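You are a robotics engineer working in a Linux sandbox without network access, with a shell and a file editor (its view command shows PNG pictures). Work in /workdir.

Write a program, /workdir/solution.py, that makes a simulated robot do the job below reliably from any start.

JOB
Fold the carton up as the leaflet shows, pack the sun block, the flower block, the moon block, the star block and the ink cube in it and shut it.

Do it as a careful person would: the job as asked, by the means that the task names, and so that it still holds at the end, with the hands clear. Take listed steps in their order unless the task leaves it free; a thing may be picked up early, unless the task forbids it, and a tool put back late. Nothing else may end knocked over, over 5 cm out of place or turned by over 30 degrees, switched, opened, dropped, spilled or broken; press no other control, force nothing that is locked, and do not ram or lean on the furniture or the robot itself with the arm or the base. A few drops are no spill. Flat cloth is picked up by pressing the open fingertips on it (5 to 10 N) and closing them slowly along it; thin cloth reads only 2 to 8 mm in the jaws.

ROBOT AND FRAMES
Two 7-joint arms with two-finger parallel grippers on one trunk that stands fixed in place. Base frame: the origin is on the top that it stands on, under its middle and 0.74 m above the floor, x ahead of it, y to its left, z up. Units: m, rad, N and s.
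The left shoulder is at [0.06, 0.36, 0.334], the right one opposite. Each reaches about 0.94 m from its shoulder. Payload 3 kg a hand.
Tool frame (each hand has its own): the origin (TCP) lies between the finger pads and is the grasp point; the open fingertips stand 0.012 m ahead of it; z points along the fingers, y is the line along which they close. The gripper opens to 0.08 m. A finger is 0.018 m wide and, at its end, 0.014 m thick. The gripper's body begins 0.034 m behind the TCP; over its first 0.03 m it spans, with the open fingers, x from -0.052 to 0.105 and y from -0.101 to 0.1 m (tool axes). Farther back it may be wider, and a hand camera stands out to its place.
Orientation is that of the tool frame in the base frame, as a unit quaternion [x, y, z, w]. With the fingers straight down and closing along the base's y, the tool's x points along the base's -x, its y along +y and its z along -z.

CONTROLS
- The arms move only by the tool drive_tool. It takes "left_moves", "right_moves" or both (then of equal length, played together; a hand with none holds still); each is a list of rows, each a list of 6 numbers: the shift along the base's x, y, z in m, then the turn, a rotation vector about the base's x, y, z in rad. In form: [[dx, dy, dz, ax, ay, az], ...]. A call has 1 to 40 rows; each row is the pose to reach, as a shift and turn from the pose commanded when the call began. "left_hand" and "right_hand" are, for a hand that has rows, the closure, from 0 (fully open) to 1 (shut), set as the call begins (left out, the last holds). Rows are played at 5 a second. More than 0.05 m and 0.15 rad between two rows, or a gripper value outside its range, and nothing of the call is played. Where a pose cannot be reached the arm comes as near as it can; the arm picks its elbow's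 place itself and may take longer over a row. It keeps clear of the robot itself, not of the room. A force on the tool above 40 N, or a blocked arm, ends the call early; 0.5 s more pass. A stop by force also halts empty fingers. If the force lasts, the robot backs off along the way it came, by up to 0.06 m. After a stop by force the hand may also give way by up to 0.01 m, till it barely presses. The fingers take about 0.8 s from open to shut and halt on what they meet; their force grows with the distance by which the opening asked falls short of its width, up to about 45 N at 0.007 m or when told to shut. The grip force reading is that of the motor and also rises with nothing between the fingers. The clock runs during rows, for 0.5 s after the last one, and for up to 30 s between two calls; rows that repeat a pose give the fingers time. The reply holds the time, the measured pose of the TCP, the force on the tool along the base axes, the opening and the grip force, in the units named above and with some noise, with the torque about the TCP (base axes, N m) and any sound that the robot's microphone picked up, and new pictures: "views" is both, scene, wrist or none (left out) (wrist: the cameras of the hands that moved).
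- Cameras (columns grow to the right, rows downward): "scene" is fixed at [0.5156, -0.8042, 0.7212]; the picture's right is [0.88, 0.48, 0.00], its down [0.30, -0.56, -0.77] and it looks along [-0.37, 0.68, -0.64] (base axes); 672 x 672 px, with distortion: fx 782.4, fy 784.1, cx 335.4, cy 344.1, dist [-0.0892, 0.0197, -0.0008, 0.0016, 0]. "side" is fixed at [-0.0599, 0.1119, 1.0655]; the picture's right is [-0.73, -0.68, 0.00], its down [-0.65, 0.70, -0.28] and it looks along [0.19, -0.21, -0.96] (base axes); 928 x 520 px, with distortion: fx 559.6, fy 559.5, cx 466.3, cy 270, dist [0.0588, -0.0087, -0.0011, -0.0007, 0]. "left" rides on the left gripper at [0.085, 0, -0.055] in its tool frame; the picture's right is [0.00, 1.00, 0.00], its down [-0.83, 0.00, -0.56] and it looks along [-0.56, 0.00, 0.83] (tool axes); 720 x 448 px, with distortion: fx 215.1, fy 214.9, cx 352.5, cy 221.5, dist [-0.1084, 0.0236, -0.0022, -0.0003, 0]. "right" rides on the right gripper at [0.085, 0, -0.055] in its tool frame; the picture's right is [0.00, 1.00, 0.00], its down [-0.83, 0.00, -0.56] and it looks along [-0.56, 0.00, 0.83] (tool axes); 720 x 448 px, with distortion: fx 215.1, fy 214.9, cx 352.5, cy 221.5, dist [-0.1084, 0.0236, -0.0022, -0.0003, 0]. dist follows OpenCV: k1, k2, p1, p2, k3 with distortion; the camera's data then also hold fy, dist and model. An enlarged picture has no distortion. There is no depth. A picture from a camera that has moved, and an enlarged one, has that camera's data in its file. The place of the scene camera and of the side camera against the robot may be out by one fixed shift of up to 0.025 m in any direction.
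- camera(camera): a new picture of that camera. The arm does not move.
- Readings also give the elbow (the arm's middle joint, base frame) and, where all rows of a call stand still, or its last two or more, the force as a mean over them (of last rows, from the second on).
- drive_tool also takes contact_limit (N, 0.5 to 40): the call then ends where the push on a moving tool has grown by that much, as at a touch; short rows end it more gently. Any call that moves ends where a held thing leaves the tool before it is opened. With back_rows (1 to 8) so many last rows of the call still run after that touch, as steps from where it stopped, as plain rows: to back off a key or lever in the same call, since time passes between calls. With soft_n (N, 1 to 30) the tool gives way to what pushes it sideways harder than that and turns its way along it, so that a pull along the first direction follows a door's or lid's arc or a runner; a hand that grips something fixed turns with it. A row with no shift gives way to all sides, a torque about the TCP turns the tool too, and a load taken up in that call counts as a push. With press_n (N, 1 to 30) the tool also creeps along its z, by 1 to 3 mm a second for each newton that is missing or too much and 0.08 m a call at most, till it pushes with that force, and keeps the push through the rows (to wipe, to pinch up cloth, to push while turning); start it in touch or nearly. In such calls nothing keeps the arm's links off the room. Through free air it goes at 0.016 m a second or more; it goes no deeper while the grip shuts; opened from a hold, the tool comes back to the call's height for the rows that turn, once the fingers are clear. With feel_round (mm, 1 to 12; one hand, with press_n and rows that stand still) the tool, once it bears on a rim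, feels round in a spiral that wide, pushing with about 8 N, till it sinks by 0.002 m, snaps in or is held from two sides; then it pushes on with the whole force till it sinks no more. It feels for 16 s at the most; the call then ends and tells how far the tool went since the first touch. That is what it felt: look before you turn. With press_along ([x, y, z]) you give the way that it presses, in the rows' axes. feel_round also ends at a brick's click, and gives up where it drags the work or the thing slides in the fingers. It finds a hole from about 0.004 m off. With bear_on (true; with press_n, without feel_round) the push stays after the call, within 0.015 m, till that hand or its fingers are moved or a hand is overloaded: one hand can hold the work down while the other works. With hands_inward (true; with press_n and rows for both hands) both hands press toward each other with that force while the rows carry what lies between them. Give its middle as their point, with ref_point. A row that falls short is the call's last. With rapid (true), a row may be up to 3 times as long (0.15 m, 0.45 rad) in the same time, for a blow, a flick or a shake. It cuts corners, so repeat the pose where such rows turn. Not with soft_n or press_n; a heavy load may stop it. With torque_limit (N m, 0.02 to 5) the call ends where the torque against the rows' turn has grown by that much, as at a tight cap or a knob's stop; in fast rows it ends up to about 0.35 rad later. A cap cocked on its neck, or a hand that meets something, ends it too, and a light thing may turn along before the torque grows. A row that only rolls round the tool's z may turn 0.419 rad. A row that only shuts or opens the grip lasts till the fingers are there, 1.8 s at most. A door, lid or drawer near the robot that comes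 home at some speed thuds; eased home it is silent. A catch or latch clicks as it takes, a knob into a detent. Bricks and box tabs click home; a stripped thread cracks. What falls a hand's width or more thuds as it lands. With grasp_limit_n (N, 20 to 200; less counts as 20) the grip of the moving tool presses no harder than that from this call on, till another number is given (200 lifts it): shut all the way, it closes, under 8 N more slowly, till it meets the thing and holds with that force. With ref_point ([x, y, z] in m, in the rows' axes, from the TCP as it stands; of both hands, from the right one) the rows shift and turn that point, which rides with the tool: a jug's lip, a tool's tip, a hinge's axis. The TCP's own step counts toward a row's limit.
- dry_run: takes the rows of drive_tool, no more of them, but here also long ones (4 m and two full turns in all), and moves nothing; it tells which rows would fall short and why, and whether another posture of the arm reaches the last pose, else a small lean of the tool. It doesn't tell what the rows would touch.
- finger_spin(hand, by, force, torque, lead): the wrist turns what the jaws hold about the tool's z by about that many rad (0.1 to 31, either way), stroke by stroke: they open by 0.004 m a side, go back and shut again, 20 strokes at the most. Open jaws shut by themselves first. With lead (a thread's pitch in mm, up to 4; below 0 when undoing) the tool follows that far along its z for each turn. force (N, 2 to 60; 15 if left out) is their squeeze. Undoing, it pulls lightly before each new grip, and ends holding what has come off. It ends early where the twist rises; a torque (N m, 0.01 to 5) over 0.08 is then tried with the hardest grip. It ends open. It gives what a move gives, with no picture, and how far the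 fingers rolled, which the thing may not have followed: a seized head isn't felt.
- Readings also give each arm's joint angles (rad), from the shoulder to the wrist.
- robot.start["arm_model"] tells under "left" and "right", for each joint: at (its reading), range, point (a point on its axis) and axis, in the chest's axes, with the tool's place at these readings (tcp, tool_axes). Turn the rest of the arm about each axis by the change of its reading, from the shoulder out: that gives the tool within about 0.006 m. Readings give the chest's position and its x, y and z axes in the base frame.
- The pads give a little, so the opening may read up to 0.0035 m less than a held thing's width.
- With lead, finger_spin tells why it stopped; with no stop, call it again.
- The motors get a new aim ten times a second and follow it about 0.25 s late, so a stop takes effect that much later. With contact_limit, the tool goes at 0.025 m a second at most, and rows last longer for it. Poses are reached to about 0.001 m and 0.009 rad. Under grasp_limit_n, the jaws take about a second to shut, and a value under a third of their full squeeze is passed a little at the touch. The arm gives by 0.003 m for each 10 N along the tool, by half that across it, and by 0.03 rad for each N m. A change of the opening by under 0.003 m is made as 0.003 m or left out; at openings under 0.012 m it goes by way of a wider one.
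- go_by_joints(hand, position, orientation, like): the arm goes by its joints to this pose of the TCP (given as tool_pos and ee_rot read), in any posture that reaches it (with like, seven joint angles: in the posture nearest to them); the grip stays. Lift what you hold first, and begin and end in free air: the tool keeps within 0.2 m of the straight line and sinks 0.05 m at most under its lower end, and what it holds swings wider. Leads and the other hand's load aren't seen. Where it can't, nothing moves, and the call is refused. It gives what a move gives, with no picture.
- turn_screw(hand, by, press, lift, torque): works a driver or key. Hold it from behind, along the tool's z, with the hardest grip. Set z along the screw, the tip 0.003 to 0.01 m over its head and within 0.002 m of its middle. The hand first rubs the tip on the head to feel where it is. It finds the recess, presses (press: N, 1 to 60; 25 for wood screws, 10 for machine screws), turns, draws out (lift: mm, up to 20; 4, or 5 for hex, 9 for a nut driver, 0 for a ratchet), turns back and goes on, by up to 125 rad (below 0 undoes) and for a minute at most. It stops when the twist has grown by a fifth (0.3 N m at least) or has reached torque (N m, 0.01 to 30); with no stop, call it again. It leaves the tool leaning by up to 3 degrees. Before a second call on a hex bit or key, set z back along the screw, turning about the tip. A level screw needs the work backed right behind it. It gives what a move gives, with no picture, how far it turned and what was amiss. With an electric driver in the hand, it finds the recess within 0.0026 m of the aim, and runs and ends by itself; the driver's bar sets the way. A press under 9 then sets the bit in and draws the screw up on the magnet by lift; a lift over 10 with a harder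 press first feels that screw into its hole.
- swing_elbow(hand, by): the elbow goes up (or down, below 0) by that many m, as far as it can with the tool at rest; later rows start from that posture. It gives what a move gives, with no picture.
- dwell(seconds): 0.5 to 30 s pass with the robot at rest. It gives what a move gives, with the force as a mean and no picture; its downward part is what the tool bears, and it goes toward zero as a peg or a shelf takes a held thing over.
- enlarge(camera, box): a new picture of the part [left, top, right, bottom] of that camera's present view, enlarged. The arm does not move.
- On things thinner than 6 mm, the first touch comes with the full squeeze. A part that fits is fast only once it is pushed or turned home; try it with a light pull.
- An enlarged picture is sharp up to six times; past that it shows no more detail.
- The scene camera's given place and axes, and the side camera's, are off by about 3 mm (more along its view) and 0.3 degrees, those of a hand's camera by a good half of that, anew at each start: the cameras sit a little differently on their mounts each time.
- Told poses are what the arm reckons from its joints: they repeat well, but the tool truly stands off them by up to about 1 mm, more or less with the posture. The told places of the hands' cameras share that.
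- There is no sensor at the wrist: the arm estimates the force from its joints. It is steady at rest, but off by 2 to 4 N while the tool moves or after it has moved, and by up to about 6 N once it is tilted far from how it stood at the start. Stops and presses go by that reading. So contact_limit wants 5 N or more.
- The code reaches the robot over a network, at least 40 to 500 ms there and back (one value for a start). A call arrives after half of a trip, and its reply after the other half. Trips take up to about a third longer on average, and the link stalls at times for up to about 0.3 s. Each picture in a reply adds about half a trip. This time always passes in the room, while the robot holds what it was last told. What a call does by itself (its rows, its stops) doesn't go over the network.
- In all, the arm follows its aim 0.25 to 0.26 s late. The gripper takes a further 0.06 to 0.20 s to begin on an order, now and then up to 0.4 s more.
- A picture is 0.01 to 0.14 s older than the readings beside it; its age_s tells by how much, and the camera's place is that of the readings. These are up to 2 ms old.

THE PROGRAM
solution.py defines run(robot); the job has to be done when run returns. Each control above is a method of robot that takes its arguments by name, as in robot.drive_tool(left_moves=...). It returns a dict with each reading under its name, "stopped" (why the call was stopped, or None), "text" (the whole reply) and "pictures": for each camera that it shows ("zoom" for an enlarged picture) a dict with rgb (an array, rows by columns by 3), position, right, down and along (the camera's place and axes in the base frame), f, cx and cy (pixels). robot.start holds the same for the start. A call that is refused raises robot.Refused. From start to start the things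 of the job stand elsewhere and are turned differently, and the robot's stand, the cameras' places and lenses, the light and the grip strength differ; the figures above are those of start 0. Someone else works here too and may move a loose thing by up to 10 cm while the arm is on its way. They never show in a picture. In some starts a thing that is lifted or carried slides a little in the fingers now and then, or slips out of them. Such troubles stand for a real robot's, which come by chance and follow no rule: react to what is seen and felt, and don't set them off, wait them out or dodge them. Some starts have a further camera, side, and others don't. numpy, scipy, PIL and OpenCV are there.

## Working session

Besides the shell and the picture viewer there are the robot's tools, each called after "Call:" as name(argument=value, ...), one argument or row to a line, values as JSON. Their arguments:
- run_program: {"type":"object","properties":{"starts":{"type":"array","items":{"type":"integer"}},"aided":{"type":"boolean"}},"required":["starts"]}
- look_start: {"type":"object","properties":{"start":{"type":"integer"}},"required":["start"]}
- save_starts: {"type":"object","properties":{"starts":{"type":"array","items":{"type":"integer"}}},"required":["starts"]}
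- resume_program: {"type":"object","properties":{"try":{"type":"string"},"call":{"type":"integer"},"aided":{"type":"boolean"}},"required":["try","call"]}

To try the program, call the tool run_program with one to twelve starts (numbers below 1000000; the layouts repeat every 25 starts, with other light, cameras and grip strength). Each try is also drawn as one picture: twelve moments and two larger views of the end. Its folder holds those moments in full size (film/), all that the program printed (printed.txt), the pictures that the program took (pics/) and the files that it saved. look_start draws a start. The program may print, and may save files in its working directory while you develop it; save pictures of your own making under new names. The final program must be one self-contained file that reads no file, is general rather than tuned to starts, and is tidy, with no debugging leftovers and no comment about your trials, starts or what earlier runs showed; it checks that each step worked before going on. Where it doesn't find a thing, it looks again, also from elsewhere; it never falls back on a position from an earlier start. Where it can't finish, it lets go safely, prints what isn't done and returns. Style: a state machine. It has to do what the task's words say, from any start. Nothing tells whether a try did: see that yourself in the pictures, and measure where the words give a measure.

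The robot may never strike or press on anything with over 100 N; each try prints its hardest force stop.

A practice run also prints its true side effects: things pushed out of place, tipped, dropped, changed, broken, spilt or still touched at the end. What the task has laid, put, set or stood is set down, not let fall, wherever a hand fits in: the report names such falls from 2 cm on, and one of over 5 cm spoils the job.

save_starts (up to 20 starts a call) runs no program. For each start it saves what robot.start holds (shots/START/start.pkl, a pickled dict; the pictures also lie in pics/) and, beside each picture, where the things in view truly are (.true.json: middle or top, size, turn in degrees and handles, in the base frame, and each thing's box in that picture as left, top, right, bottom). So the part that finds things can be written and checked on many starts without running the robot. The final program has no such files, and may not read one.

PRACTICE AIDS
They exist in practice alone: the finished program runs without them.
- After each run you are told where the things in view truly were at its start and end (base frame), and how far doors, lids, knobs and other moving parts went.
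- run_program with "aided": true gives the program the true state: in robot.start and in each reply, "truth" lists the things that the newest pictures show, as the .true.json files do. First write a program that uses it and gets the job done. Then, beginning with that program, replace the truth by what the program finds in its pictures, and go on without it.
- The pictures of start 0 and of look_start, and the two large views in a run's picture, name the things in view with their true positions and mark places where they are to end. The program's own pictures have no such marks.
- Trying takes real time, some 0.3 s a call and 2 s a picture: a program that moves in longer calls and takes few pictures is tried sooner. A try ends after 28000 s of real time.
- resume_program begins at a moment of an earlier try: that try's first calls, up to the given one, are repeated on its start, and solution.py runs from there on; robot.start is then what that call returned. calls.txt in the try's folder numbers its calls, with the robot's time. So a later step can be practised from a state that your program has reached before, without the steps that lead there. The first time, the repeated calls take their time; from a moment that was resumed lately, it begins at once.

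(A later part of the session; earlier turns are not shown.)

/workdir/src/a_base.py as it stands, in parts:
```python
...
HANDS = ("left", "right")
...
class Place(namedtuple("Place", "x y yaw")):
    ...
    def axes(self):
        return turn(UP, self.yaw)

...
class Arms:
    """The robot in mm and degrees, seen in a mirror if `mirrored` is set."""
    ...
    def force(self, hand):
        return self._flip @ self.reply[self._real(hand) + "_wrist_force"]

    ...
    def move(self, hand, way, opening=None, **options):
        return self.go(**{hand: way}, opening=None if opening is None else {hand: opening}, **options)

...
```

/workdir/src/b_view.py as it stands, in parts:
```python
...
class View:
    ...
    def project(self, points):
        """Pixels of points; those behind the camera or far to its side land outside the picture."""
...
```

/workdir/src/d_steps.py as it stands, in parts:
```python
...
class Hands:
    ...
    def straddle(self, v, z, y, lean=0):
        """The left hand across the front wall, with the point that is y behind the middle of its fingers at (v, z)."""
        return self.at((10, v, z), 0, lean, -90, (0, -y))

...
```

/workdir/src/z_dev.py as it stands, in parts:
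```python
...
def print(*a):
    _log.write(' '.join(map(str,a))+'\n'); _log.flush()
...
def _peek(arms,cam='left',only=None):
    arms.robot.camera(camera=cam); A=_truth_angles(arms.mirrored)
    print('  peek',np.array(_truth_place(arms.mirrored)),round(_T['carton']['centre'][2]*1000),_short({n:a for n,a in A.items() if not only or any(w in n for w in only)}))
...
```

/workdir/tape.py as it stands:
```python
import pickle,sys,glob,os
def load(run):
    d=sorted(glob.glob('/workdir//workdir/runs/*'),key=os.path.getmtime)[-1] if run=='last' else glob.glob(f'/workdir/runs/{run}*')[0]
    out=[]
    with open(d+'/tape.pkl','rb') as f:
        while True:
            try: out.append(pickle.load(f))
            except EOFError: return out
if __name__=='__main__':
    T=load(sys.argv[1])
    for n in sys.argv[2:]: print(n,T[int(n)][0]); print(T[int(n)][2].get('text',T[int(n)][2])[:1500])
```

```bash
cd /workdir; cat > dev/t11.py <<'E'
import sys,glob,pickle,numpy as np,cv2
sys.path.insert(0,'/workdir')
src=''.join(open(f'/workdir/src/{n}.py').read() for n in ('a_base','b_view','c_model'))
exec(src)
np.set_printoptions(precision=1,suppress=True)
for d in sorted(glob.glob('/workdir/runs/083*')):
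    with open(d+'/tape.pkl','rb') as f: s=pickle.load(f)[2]
    s['pictures']={k:{**c,'rgb':cv2.imdecode(np.frombuffer(c['rgb'],'u1'),1)} for k,c in s['pictures'].items()}
    class R: start=s
    a=Arms(R)
    print(d[-3:],*(a.cameras[h][2] for h in HANDS))
    if d.endswith('204'):
        ims=[]
        for h in HANDS:
            view,pose,shift=a.cameras[h]
            im=cv2.resize(view.rgb,None,fx=4,fy=4,interpolation=cv2.INTER_CUBIC)
            width, tip, heel = 9.2, 8.9, -5.7
            for sh,col in ((shift,(255,0,0)),(np.zeros(3),(0,255,0))):
              for side in (1,-1):
                pts=np.array([[9.3,side*(40+y),z] for y,z in ((0,tip),(width,tip),(width,heel),(0,heel))])@pose.axes.T+pose.position
                px=(view.project(pts-view.axes@sh)+0.5)*4-0.5
                cv2.polylines(im,[px.round().astype(np.int32)],True,col,1)
            ims.append(im[240*4:380*4,200*4:510*4])
        cv2.imwrite('/workdir/v/m.png',np.vstack(ims)[...,::-1])
E
python3 dev/t11.py
```

```text
200 [ 1.8 -0.5 -2.2] [-0.3 -0.9 -2.6]
202 [-0.5  1.6 -0.2] [-0.7  1.  -0.8]
204 [ 0.2  0.3 -2.2] [0.9 4.8 2.4]
205 [-1.6 -0.6  2.6] [0.8 0.2 1.5]
206 [ 1.2  0.5 -2.8] [-0.6 -2.3 -1.6]
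209 [-1.9  0.   0.4] [-1.2 -2.8 -4.9]
210 [ 2.7  0.6 -2.1] [-0.4  2.4  1.8]
211 [ 0.6 -0.2  1.1] [-1.3 -0.4 -0.8]
212 [ 0.8 -0.6  0.6] [-2.1 -0.7 -0.8]
213 [-0.4 -0.9 -4. ] [ 0.1 -1.9 -5. ]
218 [ 0.5 -1.  -5.1] [ 0.4 -0.1  2. ]
223 [ 1.9  0.8 -2. ] [-0.4 -0.1  0.2]
```

View /workdir/v/m.png

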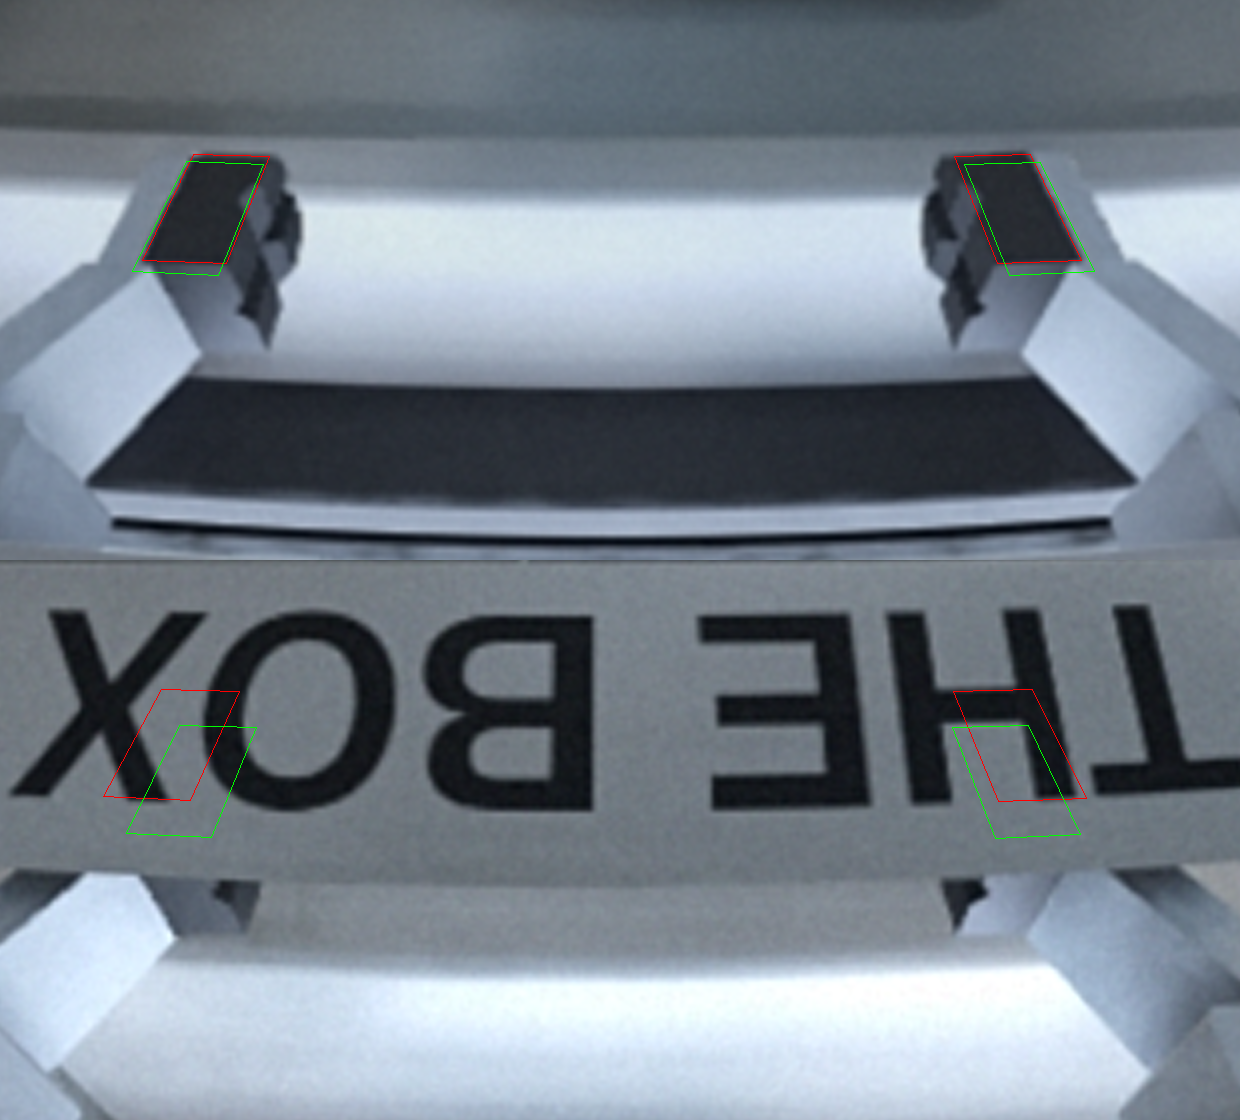

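```bash
cd /workdir; python3 - <<'E'
import json,glob,numpy as np
for s in range(100,125):
    T={}
    for f in glob.glob(f'shots/{s}/pics/*.true.json'):
        for t in json.load(open(f))['things']: T[t['name']]=t
    print(s%25,'; '.join(f"{n[:12]} {np.round(np.array(t.get('centre',t.get('top')))*1000).astype(int).tolist()} {np.round(np.array(t.get('size',[0]))*1000).astype(int).tolist()} {t.get('yaw',0):.0f}" for n,t in T.items() if not n.startswith('carton') and 'block' not in n and 'ink' not in n and 'leaflet' not in n and 'tray' not in n))
E
python3 - <<'E'
import cv2,glob,numpy as np
ims=[cv2.resize(cv2.imread(f'/workdir/shots/{s}/pics/000_left.png'),(600,373)) for s in (100,103,107,111,101,124)]
cv2.imwrite('/workdir/v/m.png',np.vstack([np.hstack(ims[i:i+2]) for i in (0,2,4)]))
E
```

```text
0 yellow t-shi [481, 299, 36] [0] 0; blue basket [478, 290, 40] [290, 220, 80] -90
1 desk fan van [650, -733, 325] [0] 0; desk fan spe [650, -705, 107] [0] 0; desk fan [650, -775, 260] [268, 220, 399] 180
2 yellow t-shi [481, 299, 36] [0] 0; blue basket [478, 290, 40] [290, 220, 80] -90
3 yellow t-shi [481, 299, 36] [0] 0; blue basket [478, 290, 40] [290, 220, 80] -90
4 yellow t-shi [481, 300, 36] [0] 0; blue basket [478, 290, 40] [290, 220, 80] -90
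5 yellow t-shi [481, 349, 36] [0] 0; blue basket [478, 340, 40] [290, 220, 80] -90
6 yellow t-shi [481, 299, 36] [0] 0; blue basket [478, 290, 40] [290, 220, 80] -90
7 yellow t-shi [481, 300, 36] [0] 0; blue basket [478, 290, 40] [290, 220, 80] -90
8 yellow t-shi [481, 350, 36] [0] 0; blue basket [478, 340, 40] [290, 220, 80] -90
9 yellow t-shi [481, 349, 36] [0] 0; blue basket [478, 340, 40] [290, 220, 80] -90
10 yellow t-shi [481, 350, 36] [0] 0; blue basket [478, 340, 40] [290, 220, 80] -90
11 yellow t-shi [481, 300, 36] [0] 0; blue basket [478, 290, 40] [290, 220, 80] -90
12 yellow t-shi [481, 350, 36] [0] 0; blue basket [478, 340, 40] [290, 220, 80] -90
13 yellow t-shi [481, 300, 36] [0] 0; blue basket [478, 290, 40] [290, 220, 80] -90
14 yellow t-shi [481, 349, 36] [0] 0; blue basket [478, 340, 40] [290, 220, 80] -90
15 yellow t-shi [481, 350, 36] [0] 0; blue basket [478, 340, 40] [290, 220, 80] -90
16 yellow t-shi [481, 350, 36] [0] 0; blue basket [478, 340, 40] [290, 220, 80] -90
17 yellow t-shi [481, 299, 36] [0] 0; blue basket [478, 290, 40] [290, 220, 80] -90
18 yellow t-shi [481, 350, 36] [0] 0; blue basket [478, 340, 40] [290, 220, 80] -90
19 yellow t-shi [481, 350, 36] [0] 0; blue basket [478, 340, 40] [290, 220, 80] -90
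20 yellow t-shi [481, 350, 36] [0] 0; blue basket [478, 340, 40] [290, 220, 80] -90
21 yellow t-shi [481, 350, 36] [0] 0; blue basket [478, 340, 40] [290, 220, 80] -90
22 yellow t-shi [481, 300, 36] [0] 0; blue basket [478, 290, 40] [290, 220, 80] -90
23 yellow t-shi [481, 349, 36] [0] 0; blue basket [478, 340, 40] [290, 220, 80] -90
24 desk fan van [650, -733, 325] [0] 0; desk fan spe [650, -705, 107] [0] 0; desk fan [650, -775, 260] [268, 220, 399] 180; right low cu [702, -624, -100] [0] 0
```

```bash
cd /workdir; ./lg 083_start213 | sed -n '/fold_front/,$p' | cut -c1-250 | head -40; ./lg 083_start213 165 225 | cut -c1-160
```

```text
#173 STATE fold_front
#174   see [276.5 -12.2 180.6] q=0.43 ns=72 nfe=89 nbe=91 fs=79 ffe=82 fbe=83 | err [-1.5 -0.2  0.6] 
#213   see [ 260.2 -119.   179.8] q=0.45 fw=40 wt=90 iw=92 ns=79 nfe=89 nbe=91 fs=84 ffe=82 fbe=83 | err [-0.8  0.  -0.2] fw:51 wt:55 iw:56
#221 drive l=251,-49,25 F=-2,-0,-1 op=6 STOP stopped in row 4 (left hand): the held thing left the tool; the commanded pose is now the measured one
#231   see [ 257.5 -172.   180. ] q=0.49 fw=85 ns=81 nfe=89 nbe=91 fs=81 ffe=82 fbe=83 | err [-2.5 -1.   1. ] fw:21 wt:52 iw:53
#232   see [ 257.5 -171.2  180. ] q=0.50 fw=85 ns=81 nfe=89 nbe=91 fs=82 ffe=82 fbe=83 | err [-2.5 -0.2  1. ] fw:21 wt:52 iw:53
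#269   see [ 258.5 -122.5  181. ] q=0.51 fw=75 wt=15 iw=10 ns=80 nfe=89 nbe=91 fs=80 ffe=82 fbe=83 | err [-2.5 -0.5  0. ] fw:17 wt:56 iw:56
#306   see [ 260.2 -110.2  180.9] q=0.50 fw=75 wt=15 iw=15 ns=79 nfe=89 nbe=91 fs=79 ffe=82 fbe=83 | err [-1.8 -0.2 -0.1] fw:20 wt:56 iw:56
#343   see [ 258.8 -121.2  181.2] q=0.53 fw=90 ns=79 nfe=89 nbe=91 fs=79 ffe=82 fbe=83 | err [-2.2 -0.2  0.2] fw:16 wt:56 iw:56
#375 too often fold_front
/workdir/runs/083_start213
#165 drive l=274,128,60 F=-1,1,-3 op=76
#166 drive l=274,128,206 F=-0,2,-2 op=76
#167 drive r=222,-99,77 F=-2,1,-1 op=20
#168 drive r=222,-99,77 F=-2,1,-1 op=20 STOP stopped in row 1 (right hand): the arm was blocked (arm near the robot's body); the commanded pose is now the measu
#169 go_by l=380,300,330 F=-0,1,-1 op=76
#170 drive r=222,-99,140 F=-2,0,1 op=20
#171 go_by r=350,-480,330 F=-2,1,2 op=20
STATE fold_ears
#172 go_by l=301,-73,260 F=2,2,-2 op=76
#173 enlar
  see [276.5 -12.5 180.6] q=0.44 ns=72 nfe=89 nbe=91 fs=78 ffe=82 fbe=83 | err [-1.5 -0.5  0.6] 
STATE fold_front
#174 enlar
  see [276.5 -12.2 180.6] q=0.43 ns=72 nfe=89 nbe=91 fs=79 ffe=82 fbe=83 | err [-1.5 -0.2  0.6] 
#175 go_by l=380,300,330 F=1,1,-2 op=76
#176 go_by r=366,-61,140 F=-1,2,1 op=20
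#177 drive r=365,-61,82 F=-1,2,2 op=30
#178 drive r=365,-61,44 F=-1,2,1 op=30
#179 drive r=359,-61,44 F=-1,2,2 op=3
#180 drive r=343,-164,58 F=-2,3,-0 op=3
#181 go_by l=317,83,139 F=0,0,-1 op=76
#182 drive l=317,84,16 F=-2,1,-2 op=0
#183 drive l=317,69,16 F=-1,8,-3 op=0
#184 drive l=317,65,33 F=-2,10,1 op=0 r=345,-168,44 F=-4,-6,9 op=3
#185 drive l=317,-32,106 F=-1,2,-0 op=0
#186 drive l=307,-72,65 F=-2,4,7 op=0
#187 dwell
#188 drive l=317,38,81 F=-0,2,-1 op=0
#189 drive l=316,54,110 F=-0,1,-2 op=0 r=344,-165,44 F=-3,1,5 op=3
#190 go_by l=252,47,123 F=1,1,-2 op=0
#191 drive l=252,48,94 F=0,2,-4 op=46
#192 drive l=252,-37,68 F=0,2,1 op=46
#193 drive l=253,-62,46 F=-0,4,15 op=46
#194 drive r=344,-165,45 F=-2,2,1 op=32
#195 drive r=387,-209,102 F=-2,1,0 op=32
#196 drive l=252,-58,39 F=-1,3,1 op=36
#197 drive l=252,-55,36 F=-1,-1,2 op=27
#198 drive l=252,-52,32 F=-1,-0,3 op=23
#199 drive l=252,-54,25 F=-1,2,3 op=28
#200 drive l=252,-45,26 F=1,1,2 op=17
#201 drive l=252,-55,24 F=-0,1,-2 op=28
#202 drive l=252,-45,25 F=0,1,-1 op=9
#203 drive l=253,-46,28 F=-1,1,-1 op=50
#204 drive l=252,-47,94 F=-1,-0,-1 op=50
#205 drive l=262,-47,83 F=-0,1,-2 op=0
#206 drive l=262,-48,72 F=-0,-1,8 op=0
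#207 drive l=262,-49,64 F=-1,0,14 op=0
#208 drive l=262,-46,82 F=1,0,-2 op=0
STATE fold_front
#209 drive r=387,-208,140 F=-2,1,-0 op=32
#210 go_by r=350,-480,330 F=-1,1,-1 op=32
#211 drive l=262,-47,140 F=-0,2,-3 op=0
#212 go_by l=287,-150,260 F=1,0,-1 op=0
#213 enlar
  see [ 260.2 -119.   179.8] q=0.45 fw=40 wt=90 iw=92 ns=79 nfe=89 nbe=91 fs=84 ffe=82 fbe=83 | err [-0.8  0.  -0.2] fw:51 wt:55 iw:56
#214 go_by l=251,-55,140 F=-1,2,-1 op=0
#215 drive l=250,-55,88 F=1,2,-0 op=70
#216 drive l=250,-55,44 F=1,1,-1 op=70
#217 drive l=250,-63,38 F=0,1,-1 op=36
#218 drive l=251,-58,34 F=-0,0,-2 op=32
#219 drive l=250,-56,31 F=0,2,0 op=31
#220 drive l=251,-59,25 F=1,0,-1 op=31
#221 drive l=251,-49,25 F=-2,-0,-1 op=6 STOP stopped in row 4 (left hand): the held thing left the tool; the commanded pose is now the measured one
#222 drive l=251,-49,25 F=-2,-0,-1 op=5
#223 drive l=250,-50,27 F=-1,2,-1 op=50
#224 drive l=250,-50,93 F=-2,-0,-2 op=50
#225 drive l=260,-51,83 F=0,0,-2 op=0
```

```bash
cd /workdir; for s in 200 202 205 206 209 211 212; do echo == $s; awk '/^STATE fold_front/{f=1} /^STATE fold_wings/{f=0} f' runs/083_start$s/log.txt | awk '/op=46/{g=1} g' | grep -v "^#[0-9]* drive r=\|enlar\|STATE" | cut -c1-120 | sed 's/drive l=//; s/go_by.*//' | tr '\n' '|' | cut -c1-1700; echo; done
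```

```text
== 200
#170 252,48,95 F=0,2,3 op=46|#171 252,-37,68 F=2,1,4 op=46|#172 252,-61,49 F=-2,6,26 op=46|#175 252,-59,39 F=0,-0,4 op=36|#176 252,-54,35 F=-0,1,7 op=28|#177 252,-52,34 F=1,-0,4 op=21 STOP stopped in row 3 (left hand): the held thing left the tool; the commanded po|#178 252,-53,34 F=-1,0,11 op=21|#179 252,-55,25 F=-0,0,5 op=27|#180 252,-46,26 F=2,-0,6 op=15|#181 252,-55,25 F=1,0,2 op=28|#182 252,-45,25 F=1,-1,3 op=9|#183 252,-46,27 F=0,-1,3 op=50|#184 252,-46,93 F=0,-1,3 op=50|#185 262,-47,83 F=0,0,4 op=0|#186 263,-47,69 F=0,-0,4 op=0|#187 262,-48,64 F=-0,1,20 op=0 heard: click, click|#188 262,-47,83 F=0,-1,2 op=0|

== 202
#195 252,48,94 F=-0,-1,-1 op=46|#196 252,-37,68 F=-3,-0,-2 op=46|#197 252,-61,39 F=0,0,2 op=46|#200 252,-59,39 F=-1,-0,2 op=37|#201 252,-55,36 F=2,-1,5 op=28|#202 252,-52,33 F=-1,-1,-0 op=22 STOP stopped in row 3 (left hand): the held thing left the tool; the commanded |#203 252,-53,33 F=-1,0,0 op=20 STOP stopped in row 1 (left hand): the held thing left the tool; the commanded po|#204 252,-53,33 F=-1,1,7 op=20|#205 252,-54,24 F=1,0,2 op=29|#206 252,-45,26 F=-0,-0,2 op=19|#207 252,-55,23 F=-0,-2,-0 op=27|#208 252,-45,26 F=0,-1,-0 op=15|#209 252,-54,24 F=-1,-2,0 op=29|#210 252,-45,24 F=0,0,-2 op=9|#211 252,-45,26 F=0,-0,-1 op=50|#212 251,-46,92 F=-0,0,-0 op=50|#213 262,-47,82 F=-0,-1,-0 op=0|#214 262,-47,68 F=-0,-2,-1 op=0|#215 262,-48,64 F=1,1,17 op=0 heard: click, click|#216 261,-46,81 F=-2,0,-0 op=0|

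== 205
#234 252,48,94 F=-1,-2,2 op=46|#235 253,-37,68 F=-0,-3,0 op=46|#236 252,-61,40 F=0,-2,4 op=46|#239 252,-59,39 F=-0,-2,2 op=36|#240 252,-56,37 F=-0,-3,0 op=27 STOP stopped in row 3 (left hand): the held thing left the tool; the commanded p|#241 252,-55,36 F=1,-3,4 op=27|#242 252,-54,34 F=0,-6,9 op=21|#243 252,-55,25 F=0,0,4 op=28|#244 252,-45,26 F=-0,-3,3 op=20|#245 252,-55,24 F=-0,-1,-0 op=28|#246 252,-45,27 F=-1,-1,2 op=15|#247 252,-55,24 F=-2,1,2 op=26|#248 252,-45,25 F=-2,-0,0 op=9|#249 252,-46,27 F=-1,0,-1 op=50|#250 252,-46,93 F=-1,-2,0 op=50|#251 262,-47,82 F=-1,1,2 op=0|#252 262,-47,69 F=-1,0,1 op=0|#253 262,-48,64 F=-3,3,20 op=0 heard: click, click|#254 262,-47,82 F=-0,-0,-1 op=0|

== 206
#175 251,48,94 F=0,0,0 op=46|#176 252,-36,68 F=-1,1,2 op=46|#177 252,-62,45 F=1,2,12 op=46|#180 252,-58,39 F=-1,1,3 op=36|#181 252,-55,36 F=-1,-0,6 op=27|#182 252,-53,33 F=1,-3,8 op=21|#183 252,-54,25 F=1,2,4 op=28|#184 252,-45,26 F=-0,1,3 op=9|#185 252,-46,27 F=0,1,1 op=50|#186 252,-46,93 F=-1,1,0 op=50|#187 262,-47,83 F=-0,1,-0 op=0|#188 262,-47,69 F=-0,0,0 op=0|#189 262,-48,66 F=-2,7,24 op=0|#190 262,-47,82 F=1,0,0 op=0|#192 |#193 262,-47,140 F=1,0,-0 op=0|#194 |  see [ 263.2 -112.5  179.8] q=0.53 fw=90 wt=90 iw=89 ns=88 nfe=88 nbe=90 fs=90 ffe=84 fbe=85 | err [ 1.2  0.5 -0.2] wt:|#196 |#197 254,-49,88 F=1,1,1 op=70|#198 253,-49,43 F=-0,0,2 op=70|#199 253,-56,38 F=0,2,1 op=36|#200 254,-52,34 F=0,0,0 op=28|#201 254,-49,30 F=1,1,2 op=22|#202 254,-52,24 F=0,-0,0 op=28|#203 254,-43,25 F=0,1,0 op=9|#204 254,-43,28 F=1,-0,-0 op=50|#205 253,-44,93 F=1,-0,2 op=50|#206 264,-45,83 F=0,-0,0 op=0|#207 264,-44,69 F=0,1,2 op=0|#208 264,-46,65 F=-2,3,17 op=0 heard: click, click|#209 264,-44,83 F=0,-0,0 op=0|

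== 209
#162 252,48,94 F=1,1,3 op=46|#163 252,-37,67 F=1,1,4 op=46|#164 252,-61,40 F=1,3,7 op=46|#167 252,-59,39 F=2,1,4 op=35|#168 252,-54,35 F=2,2,4 op=29|#169 252,-54,34 F=1,0,10 op=21|#170 252,-54,25 F=1,0,3 op=27|#171 252,-45,26 F=1,3,6 op=19|#172 252,-55,24 F=2,2,2 op=27|#173 252,-45,26 F=3,1,2 op=12|#174 252,-55,24 F=0,2,2 op=28|#175 252,-45,25 F=1,2,1 op=9|#176 252,-46,27 F=2,2,2 op=50|#177 252,-46,93 F=0,3,-0 op=50|#178 262,-47,83 F=1,4,2 op=0|#179 262,-46,69 F=1,1,1 op=0|#180 262,-48,65 F=-4,6,18 op=0 heard: click, click|#181 262,-46,83 F=2,3,1 op=0|

== 211
#162 252,48,95 F=-0,1,-1 op=46|#163 252,-36,68 F=-1,0,1 op=46|#164 252,-61,41 F=-0,0,6 op=46|#167 252,-59,39 F=1,-1,2 op=36|#168 252,-55,35 F=0,0,-1 op=26|#169 252,-53,34 F=-1,0,7 op=21|#170 252,-55,25 F=1,1,2 op=28|#171 252,-45,27 F=1,-0,3 op=19|#172 252,-54,24 F=0,0,1 op=26|#173 252,-45,26 F=-0,0,1 op=10|#174 252,-46,27 F=0,0,-0 op=50|#175 252,-46,93 F=0,0,-1 op=50|#176 262,-47,83 F=-0,0,-0 op=0|#177 262,-47,69 F=-1,-0,-1 op=0|#178 262,-48,66 F=-4,5,20 op=0|#179 262,-47,82 F=1,0,-1 op=0|#181 |#182 262,-46,140 F=-0,-0,-0 op=0|#183 |  see [ 261.8 -113.   180. ] q=0.58 fw=90 wt=90 iw=88 ns=89 nfe=89 nbe=90 fs=89 ffe=84 fbe=84 | err [0.8 0.  0. ] wt:70 |#185 |#186 252,-48,88 F=1,0,0 op=70|#187 252,-49,43 F=-0,1,0 op=70|#188 251,-56,38 F=-0,1,0 op=36|#189 252,-53,35 F=-0,0,-0 op=28|#190 252,-50,31 F=0,0,0 op=22|#191 252,-53,24 F=-0,1,0 op=28|#192 252,-43,25 F=-0,0,-1 op=9|#193 251,-44,27 F=-1,1,-1 op=50|#194 251,-43,93 F=1,-0,-1 op=50|#195 262,-45,83 F=0,0,-0 op=0|#196 262,-45,69 F=1,0,-0 op=0|#197 262,-46,64 F=-2,2,14 op=0 heard: click, click|#198 262,-45,83 F=-0,-0,-0 op=0|

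== 212
#213 252,48,94 F=1,0,1 op=46|#214 252,-36,67 F=1,-3,1 op=46|#215 253,-62,42 F=1,-1,8 op=46|#218 252,-59,39 F=1,-0,2 op=35|#219 252,-54,35 F=1,-0,0 op=25 STOP stopped in row 3 (left hand): the held thing left the tool; the commanded po|#220 252,-54,35 F=1,1,3 op=28|#221 252,-54,34 F=2,-1,9 op=20|#222 252,-55,25 F=1,1,3 op=28|#223 252,-45,26 F=1,1,3 op=9|#224 252,-46,27 F=1,0,-1 op=50|#225 252,-46,93 F=0,1,-0 op=50|#226 261,-47,83 F=0,0,1 op=0|#227 262,-47,69 F=1,-1,0 op=0|#228 262,-48,65 F=-1,3,19 op=0 heard: click, click|#229 261,-46,83 F=1,-0,-1 op=0|
```

```bash
cd /workdir; cat tm.py; ls runs/083_start213/ runs/083_start213/pics | head -40; python3 tape.py 083_start213 173 | head -3
```

```text
"tm.py RUN COLS W call,call,... [camera]: montage of a tape's pictures -> v/m.png"
import sys,cv2,numpy as np
from tape import load
def montage(ims,cols,W,path='/workdir/v/m.png'):
    H=max(int(W*i.shape[0]/i.shape[1]) for _,i in ims); out=np.zeros((H*((len(ims)+cols-1)//cols),W*cols,3),'u1')
    for k,(t,im) in enumerate(ims):
        im=cv2.resize(im,(W,int(W*im.shape[0]/im.shape[1])),interpolation=cv2.INTER_AREA); cv2.putText(im,str(t),(4,16),0,0.5,(255,255,0),1)
        out[k//cols*H:k//cols*H+im.shape[0],k%cols*W:k%cols*W+W]=im
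    cv2.imwrite(path,out[...,::-1])
if __name__=='__main__':
    T=load(sys.argv[1]); ims=[]
    for n in sys.argv[4].split(','):
        P=T[int(n)][2]['pictures']; c=P[sys.argv[5]] if len(sys.argv)>5 else list(P.values())[0]; ims.append((n,cv2.imdecode(np.frombuffer(c['rgb'],'u1'),1))); print(n,ims[-1][1].shape,round(c['f']),end='; ')
    montage(ims,int(sys.argv[2]),int(sys.argv[3]))
runs/083_start213/:
calls.txt
film
film.png
log.txt
pics
printed.txt
solution.py
tape.pkl

runs/083_start213/pics:
000_left.json
000_left.png
000_right.json
000_right.png
000_scene.json
000_scene.png
000_side.json
000_side.png
005_zoom.json
005_zoom.png
006_zoom.json
006_zoom.png
009_left.json
009_left.png
024_left.json
024_left.png
028_zoom.json
028_zoom.png
040_zoom.json
040_zoom.png
044_zoom.json
044_zoom.png
054_zoom.json
054_zoom.png
064_zoom.json
064_zoom.png
077_zoom.json
077_zoom.png
087_zoom.json
173 enlarge
1.76 times; it has an f, cx and cy of its own
```

```bash
cd /workdir; cat > dev/x1.py <<'E'
def experiment(job):
    arms,H=job.arms,job.hands
    W=['wall']
    _peek(arms,'left',W)
    arms.move('left',H.straddle(-69.9,12,0),13,hold=4)
    _peek(arms,'left',W)
    for z in (9,7,5,3,1,-1):
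        arms.move('left',H.straddle(-69.9,z,0),step=1.5,hold=2)
        _peek(arms,'left',W)
        if arms.clicks>=2 or arms.force('left')[2]>28: break
    arms.move('left',H.straddle(-69.9,14,0),40,hold=4)
    _peek(arms,'left',W)
    arms.move('left',H.straddle(-69.9,80,0))
    _peek(arms,'left',W)
E
./mx 083_start213 202 dev/x1.py
```

```text
ok
```

Call:
resume_program(
  try="083_start213",
  call=202,
  aided=true,
)

```text
start 213: the program ran to its end; ended at 523 s after 15 calls; force stops 0; side effects: order tray was pushed out of place; picture: runs/084_start213/film.png
truly, at the start (base frame, m): carton middle [0.116, -0.143, 0.002], turned 170.0 degrees; sun block middle [0.062, 0.093, 0.014], turned -85.0 degrees; carton inside top [0.116, -0.144, 0.003], turned 170.0 degrees; flower block middle [0.122, 0.099, 0.014], turned -85.0 degrees; moon block middle [0.244, 0.11, 0.014], turned -85.0 degrees; star block middle [0.304, 0.116, 0.014], turned -85.0 degrees; ink cube middle [0.183, 0.105, 0.014], turned -85.0 degrees; yellow t-shirt middle [0.481, 0.299, 0.036], its own corners (two of the hem, then the upper outer ends) [[0.402, 0.295, 0.005], [0.474, 0.303, 0.005], [0.53, 0.201, 0.005], [0.426, 0.376, 0.005]], the middle of its top edge [0.565, 0.276, 0.009], 20% lying open; box folding leaflet middle [0.414, -0.175, 0.133], turned -91.0 degrees; blue basket middle [0.478, 0.29, 0.04], turned -90.0 degrees; carton left front ear middle [0.237, -0.064, 0.002], turned to -0.0 degrees (shut 90.0, open 0.0)
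truly, at the end (base frame, m): carton middle [0.261, -0.112, 0.002], turned 180.0 degrees; sun block middle [0.058, 0.212, 0.014], turned -90.0 degrees; carton inside top [0.261, -0.114, 0.003], turned 180.0 degrees; flower block middle [0.119, 0.212, 0.014], turned -90.0 degrees; moon block middle [0.241, 0.213, 0.014], turned -90.0 degrees; star block middle [0.302, 0.213, 0.014], turned -90.0 degrees; ink cube middle [0.18, 0.213, 0.014], turned -90.0 degrees; carton wall top middle [0.261, -0.044, 0.051], turned to 80.9 degrees (shut 90.0, open 0.0); carton inner wall middle [0.261, -0.048, 0.027], turned to 98.2 degrees (shut 90.0, open 0.0); carton front wall middle [0.261, -0.041, 0.026], turned to 89.5 degrees (shut 90.0, open 0.0); carton right front ear middle [0.208, -0.044, 0.027], turned to 89.6 degrees (shut 90.0, open 0.0); carton left front ear middle [0.314, -0.044, 0.027], turned to 89.6 degrees (shut 90.0, open 0.0); carton left back ear middle [0.316, -0.184, 0.027], turned to 83.0 degrees (shut 90.0, open 0.0); carton right side middle [0.179, -0.112, 0.026], turned to 88.8 degrees (shut 90.0, open 0.0); carton left side middle [0.343, -0.112, 0.026], turned to 88.8 degrees (shut 90.0, open 0.0); carton left lid wing middle [0.356, -0.303, 0.002], turned to 0.5 degrees (shut 90.0, open 0.0)
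truly, parts that move: carton left front ear turns from 90 (shut) to 0 (open) degrees: -0 at the start, -4.7 to 141.6 on the way, 89.6 at the end; carton inner wall turns from 90 (shut) to 0 (open) degrees: 0 at the start, 0 to 107.8 on the way, 98.2 at the end; carton wall top turns from 90 (shut) to 0 (open) degrees: -0 at the start, -0.3 to 97.8 on the way, 80.9 at the end; carton front wall turns from 90 (shut) to 0 (open) degrees: -0 at the start, -0 to 90.8 on the way, 89.5 at the end; carton left side turns from 90 (shut) to 0 (open) degrees: -0 at the start, -0 to 137.9 on the way, 88.8 at the end; carton left lid wing turns from 90 (shut) to 0 (open) degrees: 0 at the start, 0 to 0.6 on the way, 0.5 at the end; carton left back ear turns from 90 (shut) to 0 (open) degrees: 0 at the start, -4.8 to 141.8 on the way, 83 at the end; carton lid flap turns from 90 (shut) to 0 (open) degrees: 0 at the start, 0 to 0 on the way, 0 at the end
```

```bash
cd /workdir; ./lv 084 | cut -c1-200
```

```text
=== live from here
#202 drive l=252,-45,25 F=0,1,-1 op=9 | [ 261. -113.  180.] 2 fw=90 wt=72 iw=108
#204 drive l=252,-45,25 F=-0,1,-2 op=13 | [ 261. -113.  180.] 2 fw=90 wt=73 iw=106
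#206 drive l=252,-45,22 F=-0,1,-2 op=13 | [ 261. -113.  180.] 2 fw=90 wt=73 iw=106
#208 drive l=252,-45,20 F=1,-0,-3 op=13 | [ 261. -113.  180.] 2 fw=90 wt=74 iw=105
#210 drive l=252,-46,19 F=1,-1,0 op=13 | [ 261. -113.  180.] 2 fw=90 wt=79 iw=100
#212 drive l=252,-46,19 F=-1,-1,6 op=13 heard: click, click | [ 261. -113.  180.] 2 fw=90 wt=81 iw=98
#214 drive l=252,-45,27 F=-1,2,-1 op=40 | [ 261. -112.  180.] 2 fw=90 wt=81 iw=98
#216 drive l=252,-45,93 F=-0,-1,-0 op=40 | [ 261. -112.  180.] 2 fw=90 wt=81 iw=98
```

```bash
cd /workdir; ./lg 083_start212 40 102 | cut -c1-150 | grep -v "enlar" | head -70; ./lg 083_start202 58 67 | cut -c1-150; ./lg 083_start205 82 104 | cut -c1-150
```

```text
/workdir/runs/083_start212
#40 go_by l=286,-150,261 F=1,-1,0 op=80
  see [ 252.7 -127.7  180.3] q=0.36  | err [-0.3 -0.7  0.3] 
STATE fold_sides
  see [ 252.7 -127.7  180.3] q=0.39 ns=4 fs=9 | err [-0.3 -0.7  0.3] fs:-0
#43 go_by l=128,-148,140 F=1,-0,-0 op=80
#44 drive l=128,-148,138 F=1,-0,-0 op=48
#45 go_by r=397,-147,140 F=1,-0,1 op=18
#46 drive r=397,-146,138 F=1,1,2 op=48
#47 drive l=107,-149,19 F=0,1,-0 op=48 r=399,-147,19 F=-1,-0,2 op=48
#48 drive l=108,-149,13 F=1,1,-0 op=48 r=398,-147,12 F=1,2,1 op=48 STOP stopped in row 5 (right hand): the force on the tool passed its limit at 40 N 
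TROUBLE fold_sides: stopped in row 5 (right hand): the force on the tool passed its limit at 40 N (the readings are from after the stop); the commande
#49 drive l=108,-149,13 F=2,1,-1 op=68
#50 drive l=107,-148,58 F=1,1,-1 op=68
#51 drive l=108,-149,201 F=0,1,0 op=68
#52 drive r=398,-147,12 F=1,2,1 op=68
#53 drive r=398,-148,57 F=1,2,0 op=68
#54 drive r=398,-147,200 F=0,2,-0 op=68
#55 go_by l=380,300,330 F=2,0,0 op=68
#56 go_by r=350,-480,330 F=1,2,0 op=68
STATE fold_sides
#57 go_by l=278,-150,260 F=1,-1,1 op=68
  see [ 252.5 -127.7  180.4] q=0.37 ns=3 fs=11 | err [-0.5 -0.7  0.4] fs:-0
#59 go_by l=128,-148,140 F=1,1,-0 op=68
#60 drive l=128,-149,138 F=0,1,-1 op=48
#61 go_by r=397,-147,140 F=2,0,1 op=68
#62 drive r=397,-146,138 F=2,1,1 op=48
#63 drive l=107,-149,19 F=-0,1,0 op=48 r=399,-146,19 F=0,1,2 op=48
#64 drive l=108,-149,13 F=0,1,0 op=48 r=398,-147,12 F=1,0,1 op=48 STOP stopped in row 5 (right hand): the force on the tool passed its limit at 40 N (
TROUBLE fold_sides: stopped in row 5 (right hand): the force on the tool passed its limit at 40 N (the readings are from after the stop); the commande
#65 drive l=108,-149,13 F=0,1,0 op=68
#66 drive l=107,-149,57 F=0,-0,-0 op=68
#67 drive l=108,-148,198 F=1,0,0 op=68
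#68 drive r=398,-147,12 F=1,0,0 op=68
#69 drive r=398,-147,57 F=-0,1,-2 op=68
#70 drive r=398,-147,200 F=0,1,1 op=68
#71 go_by l=380,300,330 F=-1,0,-1 op=68
#72 go_by r=349,-480,330 F=2,2,-1 op=68
STATE fold_sides
#73 go_by l=278,-150,260 F=0,-1,1 op=68
  see [ 252.7 -127.9  180.4] q=0.38 ns=4 fs=11 | err [-0.3 -0.9  0.4] fs:-0
#75 go_by l=128,-149,140 F=1,0,-1 op=68
#76 drive l=128,-148,138 F=1,1,0 op=48
#77 go_by r=397,-147,140 F=1,-1,0 op=68
#78 drive r=397,-147,138 F=0,0,1 op=48
#79 drive l=107,-149,19 F=0,-0,0 op=48 r=398,-147,19 F=-0,0,0 op=48
#80 drive l=108,-148,13 F=1,1,0 op=48 r=398,-147,13 F=0,2,-0 op=48 STOP stopped in row 5 (left hand): the force on the tool passed its limit at 40 N (
TROUBLE fold_sides: stopped in row 5 (left hand): the force on the tool passed its limit at 40 N (the readings are from after the stop); the commanded
#81 drive l=108,-148,13 F=1,1,0 op=68
#82 drive l=108,-148,57 F=-0,2,-1 op=68
#83 drive l=108,-148,197 F=1,1,-1 op=68
#84 drive r=398,-147,13 F=0,2,-0 op=68
#85 drive r=398,-148,57 F=1,2,-1 op=68
#86 drive r=398,-148,200 F=0,2,0 op=68
#87 go_by l=380,300,330 F=1,0,-0 op=68
#88 go_by r=350,-480,330 F=1,3,0 op=68
STATE fold_sides
#89 go_by l=278,-151,260 F=1,-0,-0 op=68
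  see [ 252.7 -127.9  180.4] q=0.37 ns=4 fs=10 | err [-0.3 -0.9  0.4] fs:-0
#91 go_by l=129,-149,140 F=1,-0,0 op=68
#92 drive l=129,-149,138 F=1,0,0 op=48
#93 go_by r=398,-147,140 F=1,-1,1 op=68
#94 drive r=397,-147,138 F=1,-0,2 op=48
#95 drive l=107,-149,20 F=0,0,-0 op=48 r=399,-147,19 F=1,1,2 op=48
#96 drive l=107,-149,13 F=-0,1,4 op=48 r=398,-147,12 F=0,2,5 op=48
#97 drive l=114,-149,19 F=-3,0,-1 op=48 r=391,-147,19 F=4,2,-0 op=48
#98 drive l=113,-140,19 F=-4,0,0 op=48 r=390,-140,20 F=4,1,0 op=48
#99 drive l=114,-140,27 F=-4,1,0 op=48 r=391,-140,27 F=3,2,-1 op=48
#100 drive l=113,-140,27 F=-13,1,-0 op=48 r=390,-140,28 F=14,2,-1 op=48
#101 drive l=114,-140,27 F=-17,0,-0 op=48 r=390,-140,29 F=19,3,-1 op=48
/workdir/runs/083_start202
#58 go_by l=276,-150,260 F=2,-1,0 op=80
#59 enlar
  see [ 252.2 -117.9  180.7] q=0.38  | err [ 1.2  0.1 -0.3] 
STATE fold_sides
#60 enlar
  see [ 252.2 -118.2  180.6] q=0.39 ns=6 fs=10 | err [ 1.2 -0.2 -0.4] fs:0 ns:0
#61 go_by l=128,-140,140 F=-0,-1,-1 op=80
#62 drive l=128,-140,138 F=-0,-0,-0 op=48
#63 go_by r=397,-136,140 F=0,-0,1 op=80
#64 drive r=397,-136,138 F=0,0,1 op=48
#65 drive l=106,-140,19 F=-0,0,-0 op=48 r=398,-137,18 F=0,0,-0 op=48
#66 drive l=106,-139,13 F=1,-0,-1 op=48 r=399,-136,12 F=-0,-1,2 op=48 STOP stopped in row 5 (right hand): the force on the tool passed its limit at 40
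TROUBLE fold_sides: stopped in row 5 (right hand): the force on the tool passed its limit at 40 N (the readings are from after the stop); the commande
#67 drive l=106,-139,13 F=0,-1,0 op=68
/workdir/runs/083_start205
#82 go_by l=260,-150,260 F=2,2,-0 op=40
#83 enlar
  see [ 243.8 -123.   180.7] q=0.37  | err [-0.2 -0.  -0.3] 
STATE fold_sides
#84 enlar
  see [ 243.8 -123.3  180.7] q=0.37 ns=2 fs=12 | err [-0.2 -0.3 -0.3] fs:0
#85 go_by l=119,-145,140 F=-1,0,2 op=40
#86 drive l=119,-145,138 F=-1,-0,2 op=48
#87 go_by r=388,-142,140 F=-1,3,-2 op=80
#88 drive r=389,-141,138 F=-0,1,-1 op=48
#89 drive l=98,-144,19 F=-1,0,1 op=48 r=390,-142,19 F=1,0,-1 op=48
#90 drive l=99,-146,13 F=-1,1,2 op=48 r=390,-142,13 F=0,1,-2 op=48 STOP stopped in row 5 (right hand): the force on the tool passed its limit at 40 N 
TROUBLE fold_sides: stopped in row 5 (right hand): the force on the tool passed its limit at 40 N (the readings are from after the stop); the commande
#91 drive l=99,-146,13 F=-0,0,1 op=68
#92 drive l=98,-146,58 F=-1,-1,-0 op=68
#93 drive l=98,-145,195 F=-1,0,0 op=68 left hand out of reach, approached as far as the arm can: row 4 (row 4: the arm would meet the other arm; short
#94 swing l=98,-146,195 F=-1,0,0 op=68 left hand out of reach, approached as far as the arm can: row 1
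#95 drive l=98,-146,195 F=-1,0,0 op=68 left hand out of reach, approached as far as the arm can: row 1 (row 1: the arm would meet the other arm; short
#96 swing l=98,-146,195 F=-1,0,0 op=68 left hand out of reach, approached as far as the arm can: row 1
#97 drive l=98,-146,195 F=-1,0,0 op=68 left hand out of reach, approached as far as the arm can: row 1 (row 1: the arm would meet the other arm; short
#98 drive r=390,-142,13 F=0,1,-2 op=67
#99 drive r=390,-142,58 F=1,2,-1 op=67
#100 drive r=390,-142,199 F=0,0,-3 op=67
#101 REFUSED it found no way there; nothing moved
#102 REFUSED it found no way there; nothing moved
STATE fold_sides
#103 REFUSED it found no way there; nothing moved
TROUBLE fold_sides: it found no way there; nothing moved
#104 drive l=98,-146,196 F=-1,1,-0 op=80
```

```bash
cd /workdir; ./lg 083_start213 156 168 | cut -c1-250; ./jq 083_start213 150 168 right; ./jq 083_start209 130 146 right; python3 tape.py 083_start213 163 | tail -8
```

```text
/workdir/runs/083_start213
#156 drive r=313,-117,140 F=-2,0,2 op=0
#157 go_by r=141,-132,140 F=-0,0,0 op=0
#158 drive r=142,-132,80 F=-2,2,2 op=0
#159 drive r=142,-132,37 F=-1,0,-0 op=0
#160 drive r=223,-44,35 F=1,-1,0 op=0
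#161 dwell
#162 drive r=236,-108,78 F=-2,2,0 op=0
#163 drive r=222,-99,77 F=-2,1,-1 op=0 STOP stopped in row 4 (right hand): the arm was blocked (arm near the robot's body); the commanded pose is now the measured o
TROUBLE fold_ears: stopped in row 4 (right hand): the arm was blocked (arm near the robot's body); the commanded pose is now the measured one
#164 drive l=274,128,15 F=0,2,1 op=76
#165 drive l=274,128,60 F=-1,1,-3 op=76
#166 drive l=274,128,206 F=-0,2,-2 op=76
#167 drive r=222,-99,77 F=-2,1,-1 op=20
#168 drive r=222,-99,77 F=-2,1,-1 op=20 STOP stopped in row 1 (right hand): the arm was blocked (arm near the robot's body); the commanded pose is now the measured o
150 go_by [387, -120, 140] [0.52, -0.02, 0.1, 2.67, 0.08, 0.55, 0.55] [122, -314, 652]
151 drive [387, -120, 76] [0.59, 0.18, 0.04, 2.66, 0.1, 0.36, 0.53] [173, -280, 630]
152 drive [388, -119, 33] [0.59, 0.33, 0.05, 2.63, 0.11, 0.24, 0.52] [207, -258, 607]
153 drive [318, -50, 34] [1.18, 0.34, -0.19, 2.69, 0.44, 0.06, 1.42] [143, -198, 605]
155 drive [313, -116, 75] [0.84, 0.08, -0.02, 2.87, 0.38, 0.16, 1.32] [133, -280, 642]
156 drive [313, -117, 140] [0.82, -0.18, -0.06, 2.9, 0.13, 0.39, 1.5] [79, -347, 660]
157 go_by [141, -132, 140] [0.65, -0.44, 0.79, 2.96, 0.19, 0.88, 1.18] [-40, -362, 645]
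158 drive [142, -132, 80] [0.4, -0.12, 0.96, 2.96, -0.12, 0.63, 1.43] [44, -294, 653]
159 drive [142, -132, 37] [0.34, 0.22, 0.82, 2.89, -0.72, 0.59, 1.87] [156, -262, 631]
160 drive [223, -44, 35] [0.44, 0.39, 0.32, 2.63, -1.8, -0.01, -0.21] [224, -255, 596]
162 drive [236, -108, 78] [0.19, 0.03, 0.6, 2.92, -1.38, 0.17, 0.83] [127, -300, 648]
163 drive [222, -99, 77] [0.21, 0.02, 0.64, 2.95, -1.01, 0.15, 0.22] [119, -297, 649]
167 drive [222, -99, 77] [0.21, 0.02, 0.64, 2.95, -1.01, 0.15, 0.22] [119, -297, 649]
168 drive [222, -99, 77] [0.21, 0.02, 0.64, 2.95, -1.01, 0.15, 0.22] [119, -297, 649]
130 drive [316, -116, 75] [0.83, 0.08, -0.02, 2.87, 0.37, 0.17, 1.33] [134, -281, 642]
131 drive [315, -117, 140] [0.81, -0.18, -0.05, 2.9, 0.13, 0.4, 1.51] [80, -345, 660]
132 go_by [142, -130, 140] [0.64, -0.43, 0.8, 2.96, 0.19, 0.88, 1.18] [-39, -361, 645]
133 drive [142, -130, 79] [0.39, -0.1, 0.96, 2.96, -0.13, 0.62, 1.44] [48, -292, 653]
134 drive [142, -130, 38] [0.35, 0.22, 0.82, 2.89, -0.71, 0.59, 1.87] [155, -262, 631]
135 drive [227, -42, 35] [0.44, 0.39, 0.31, 2.64, -1.74, -0.02, -0.27] [224, -255, 596]
137 drive [238, -107, 78] [0.19, 0.03, 0.58, 2.91, -1.37, 0.17, 0.82] [128, -300, 648]
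138 drive [175, -58, 77] [0.36, 0.1, 0.83, 2.79, -0.32, 0.56, -1.49] [119, -273, 643]
140 drive [176, -58, 140] [0.48, -0.23, 0.81, 2.8, 0.13, 0.75, -1.82] [18, -314, 655]
141 go_by [350, -480, 330] [-0.39, -0.76, -0.01, 2.75, -0.0, 1.15, -0.21] [-86, -301, 620]
right_joint angles: [0.211, 0.016, 0.641, 2.953, -1.007, 0.15, 0.22]
right_elbow: [0.1191, -0.2972, 0.6492]
right joints allow a turn about the tool's z of: [1.745, -0.698]
chest position: [0.0001, 0.0002, 0.334]
chest axes: [[1.0, 0.0, 0.0], [0.0, 1.0, 0.0], [0.0, 0.0, 1.0]]
head pan, tilt: [-0.288, 1.133]
stops so far: 1
stopped in row 4 (right hand): the arm was blocked (arm near the robot's body); the commanded pose is now the measured one
```

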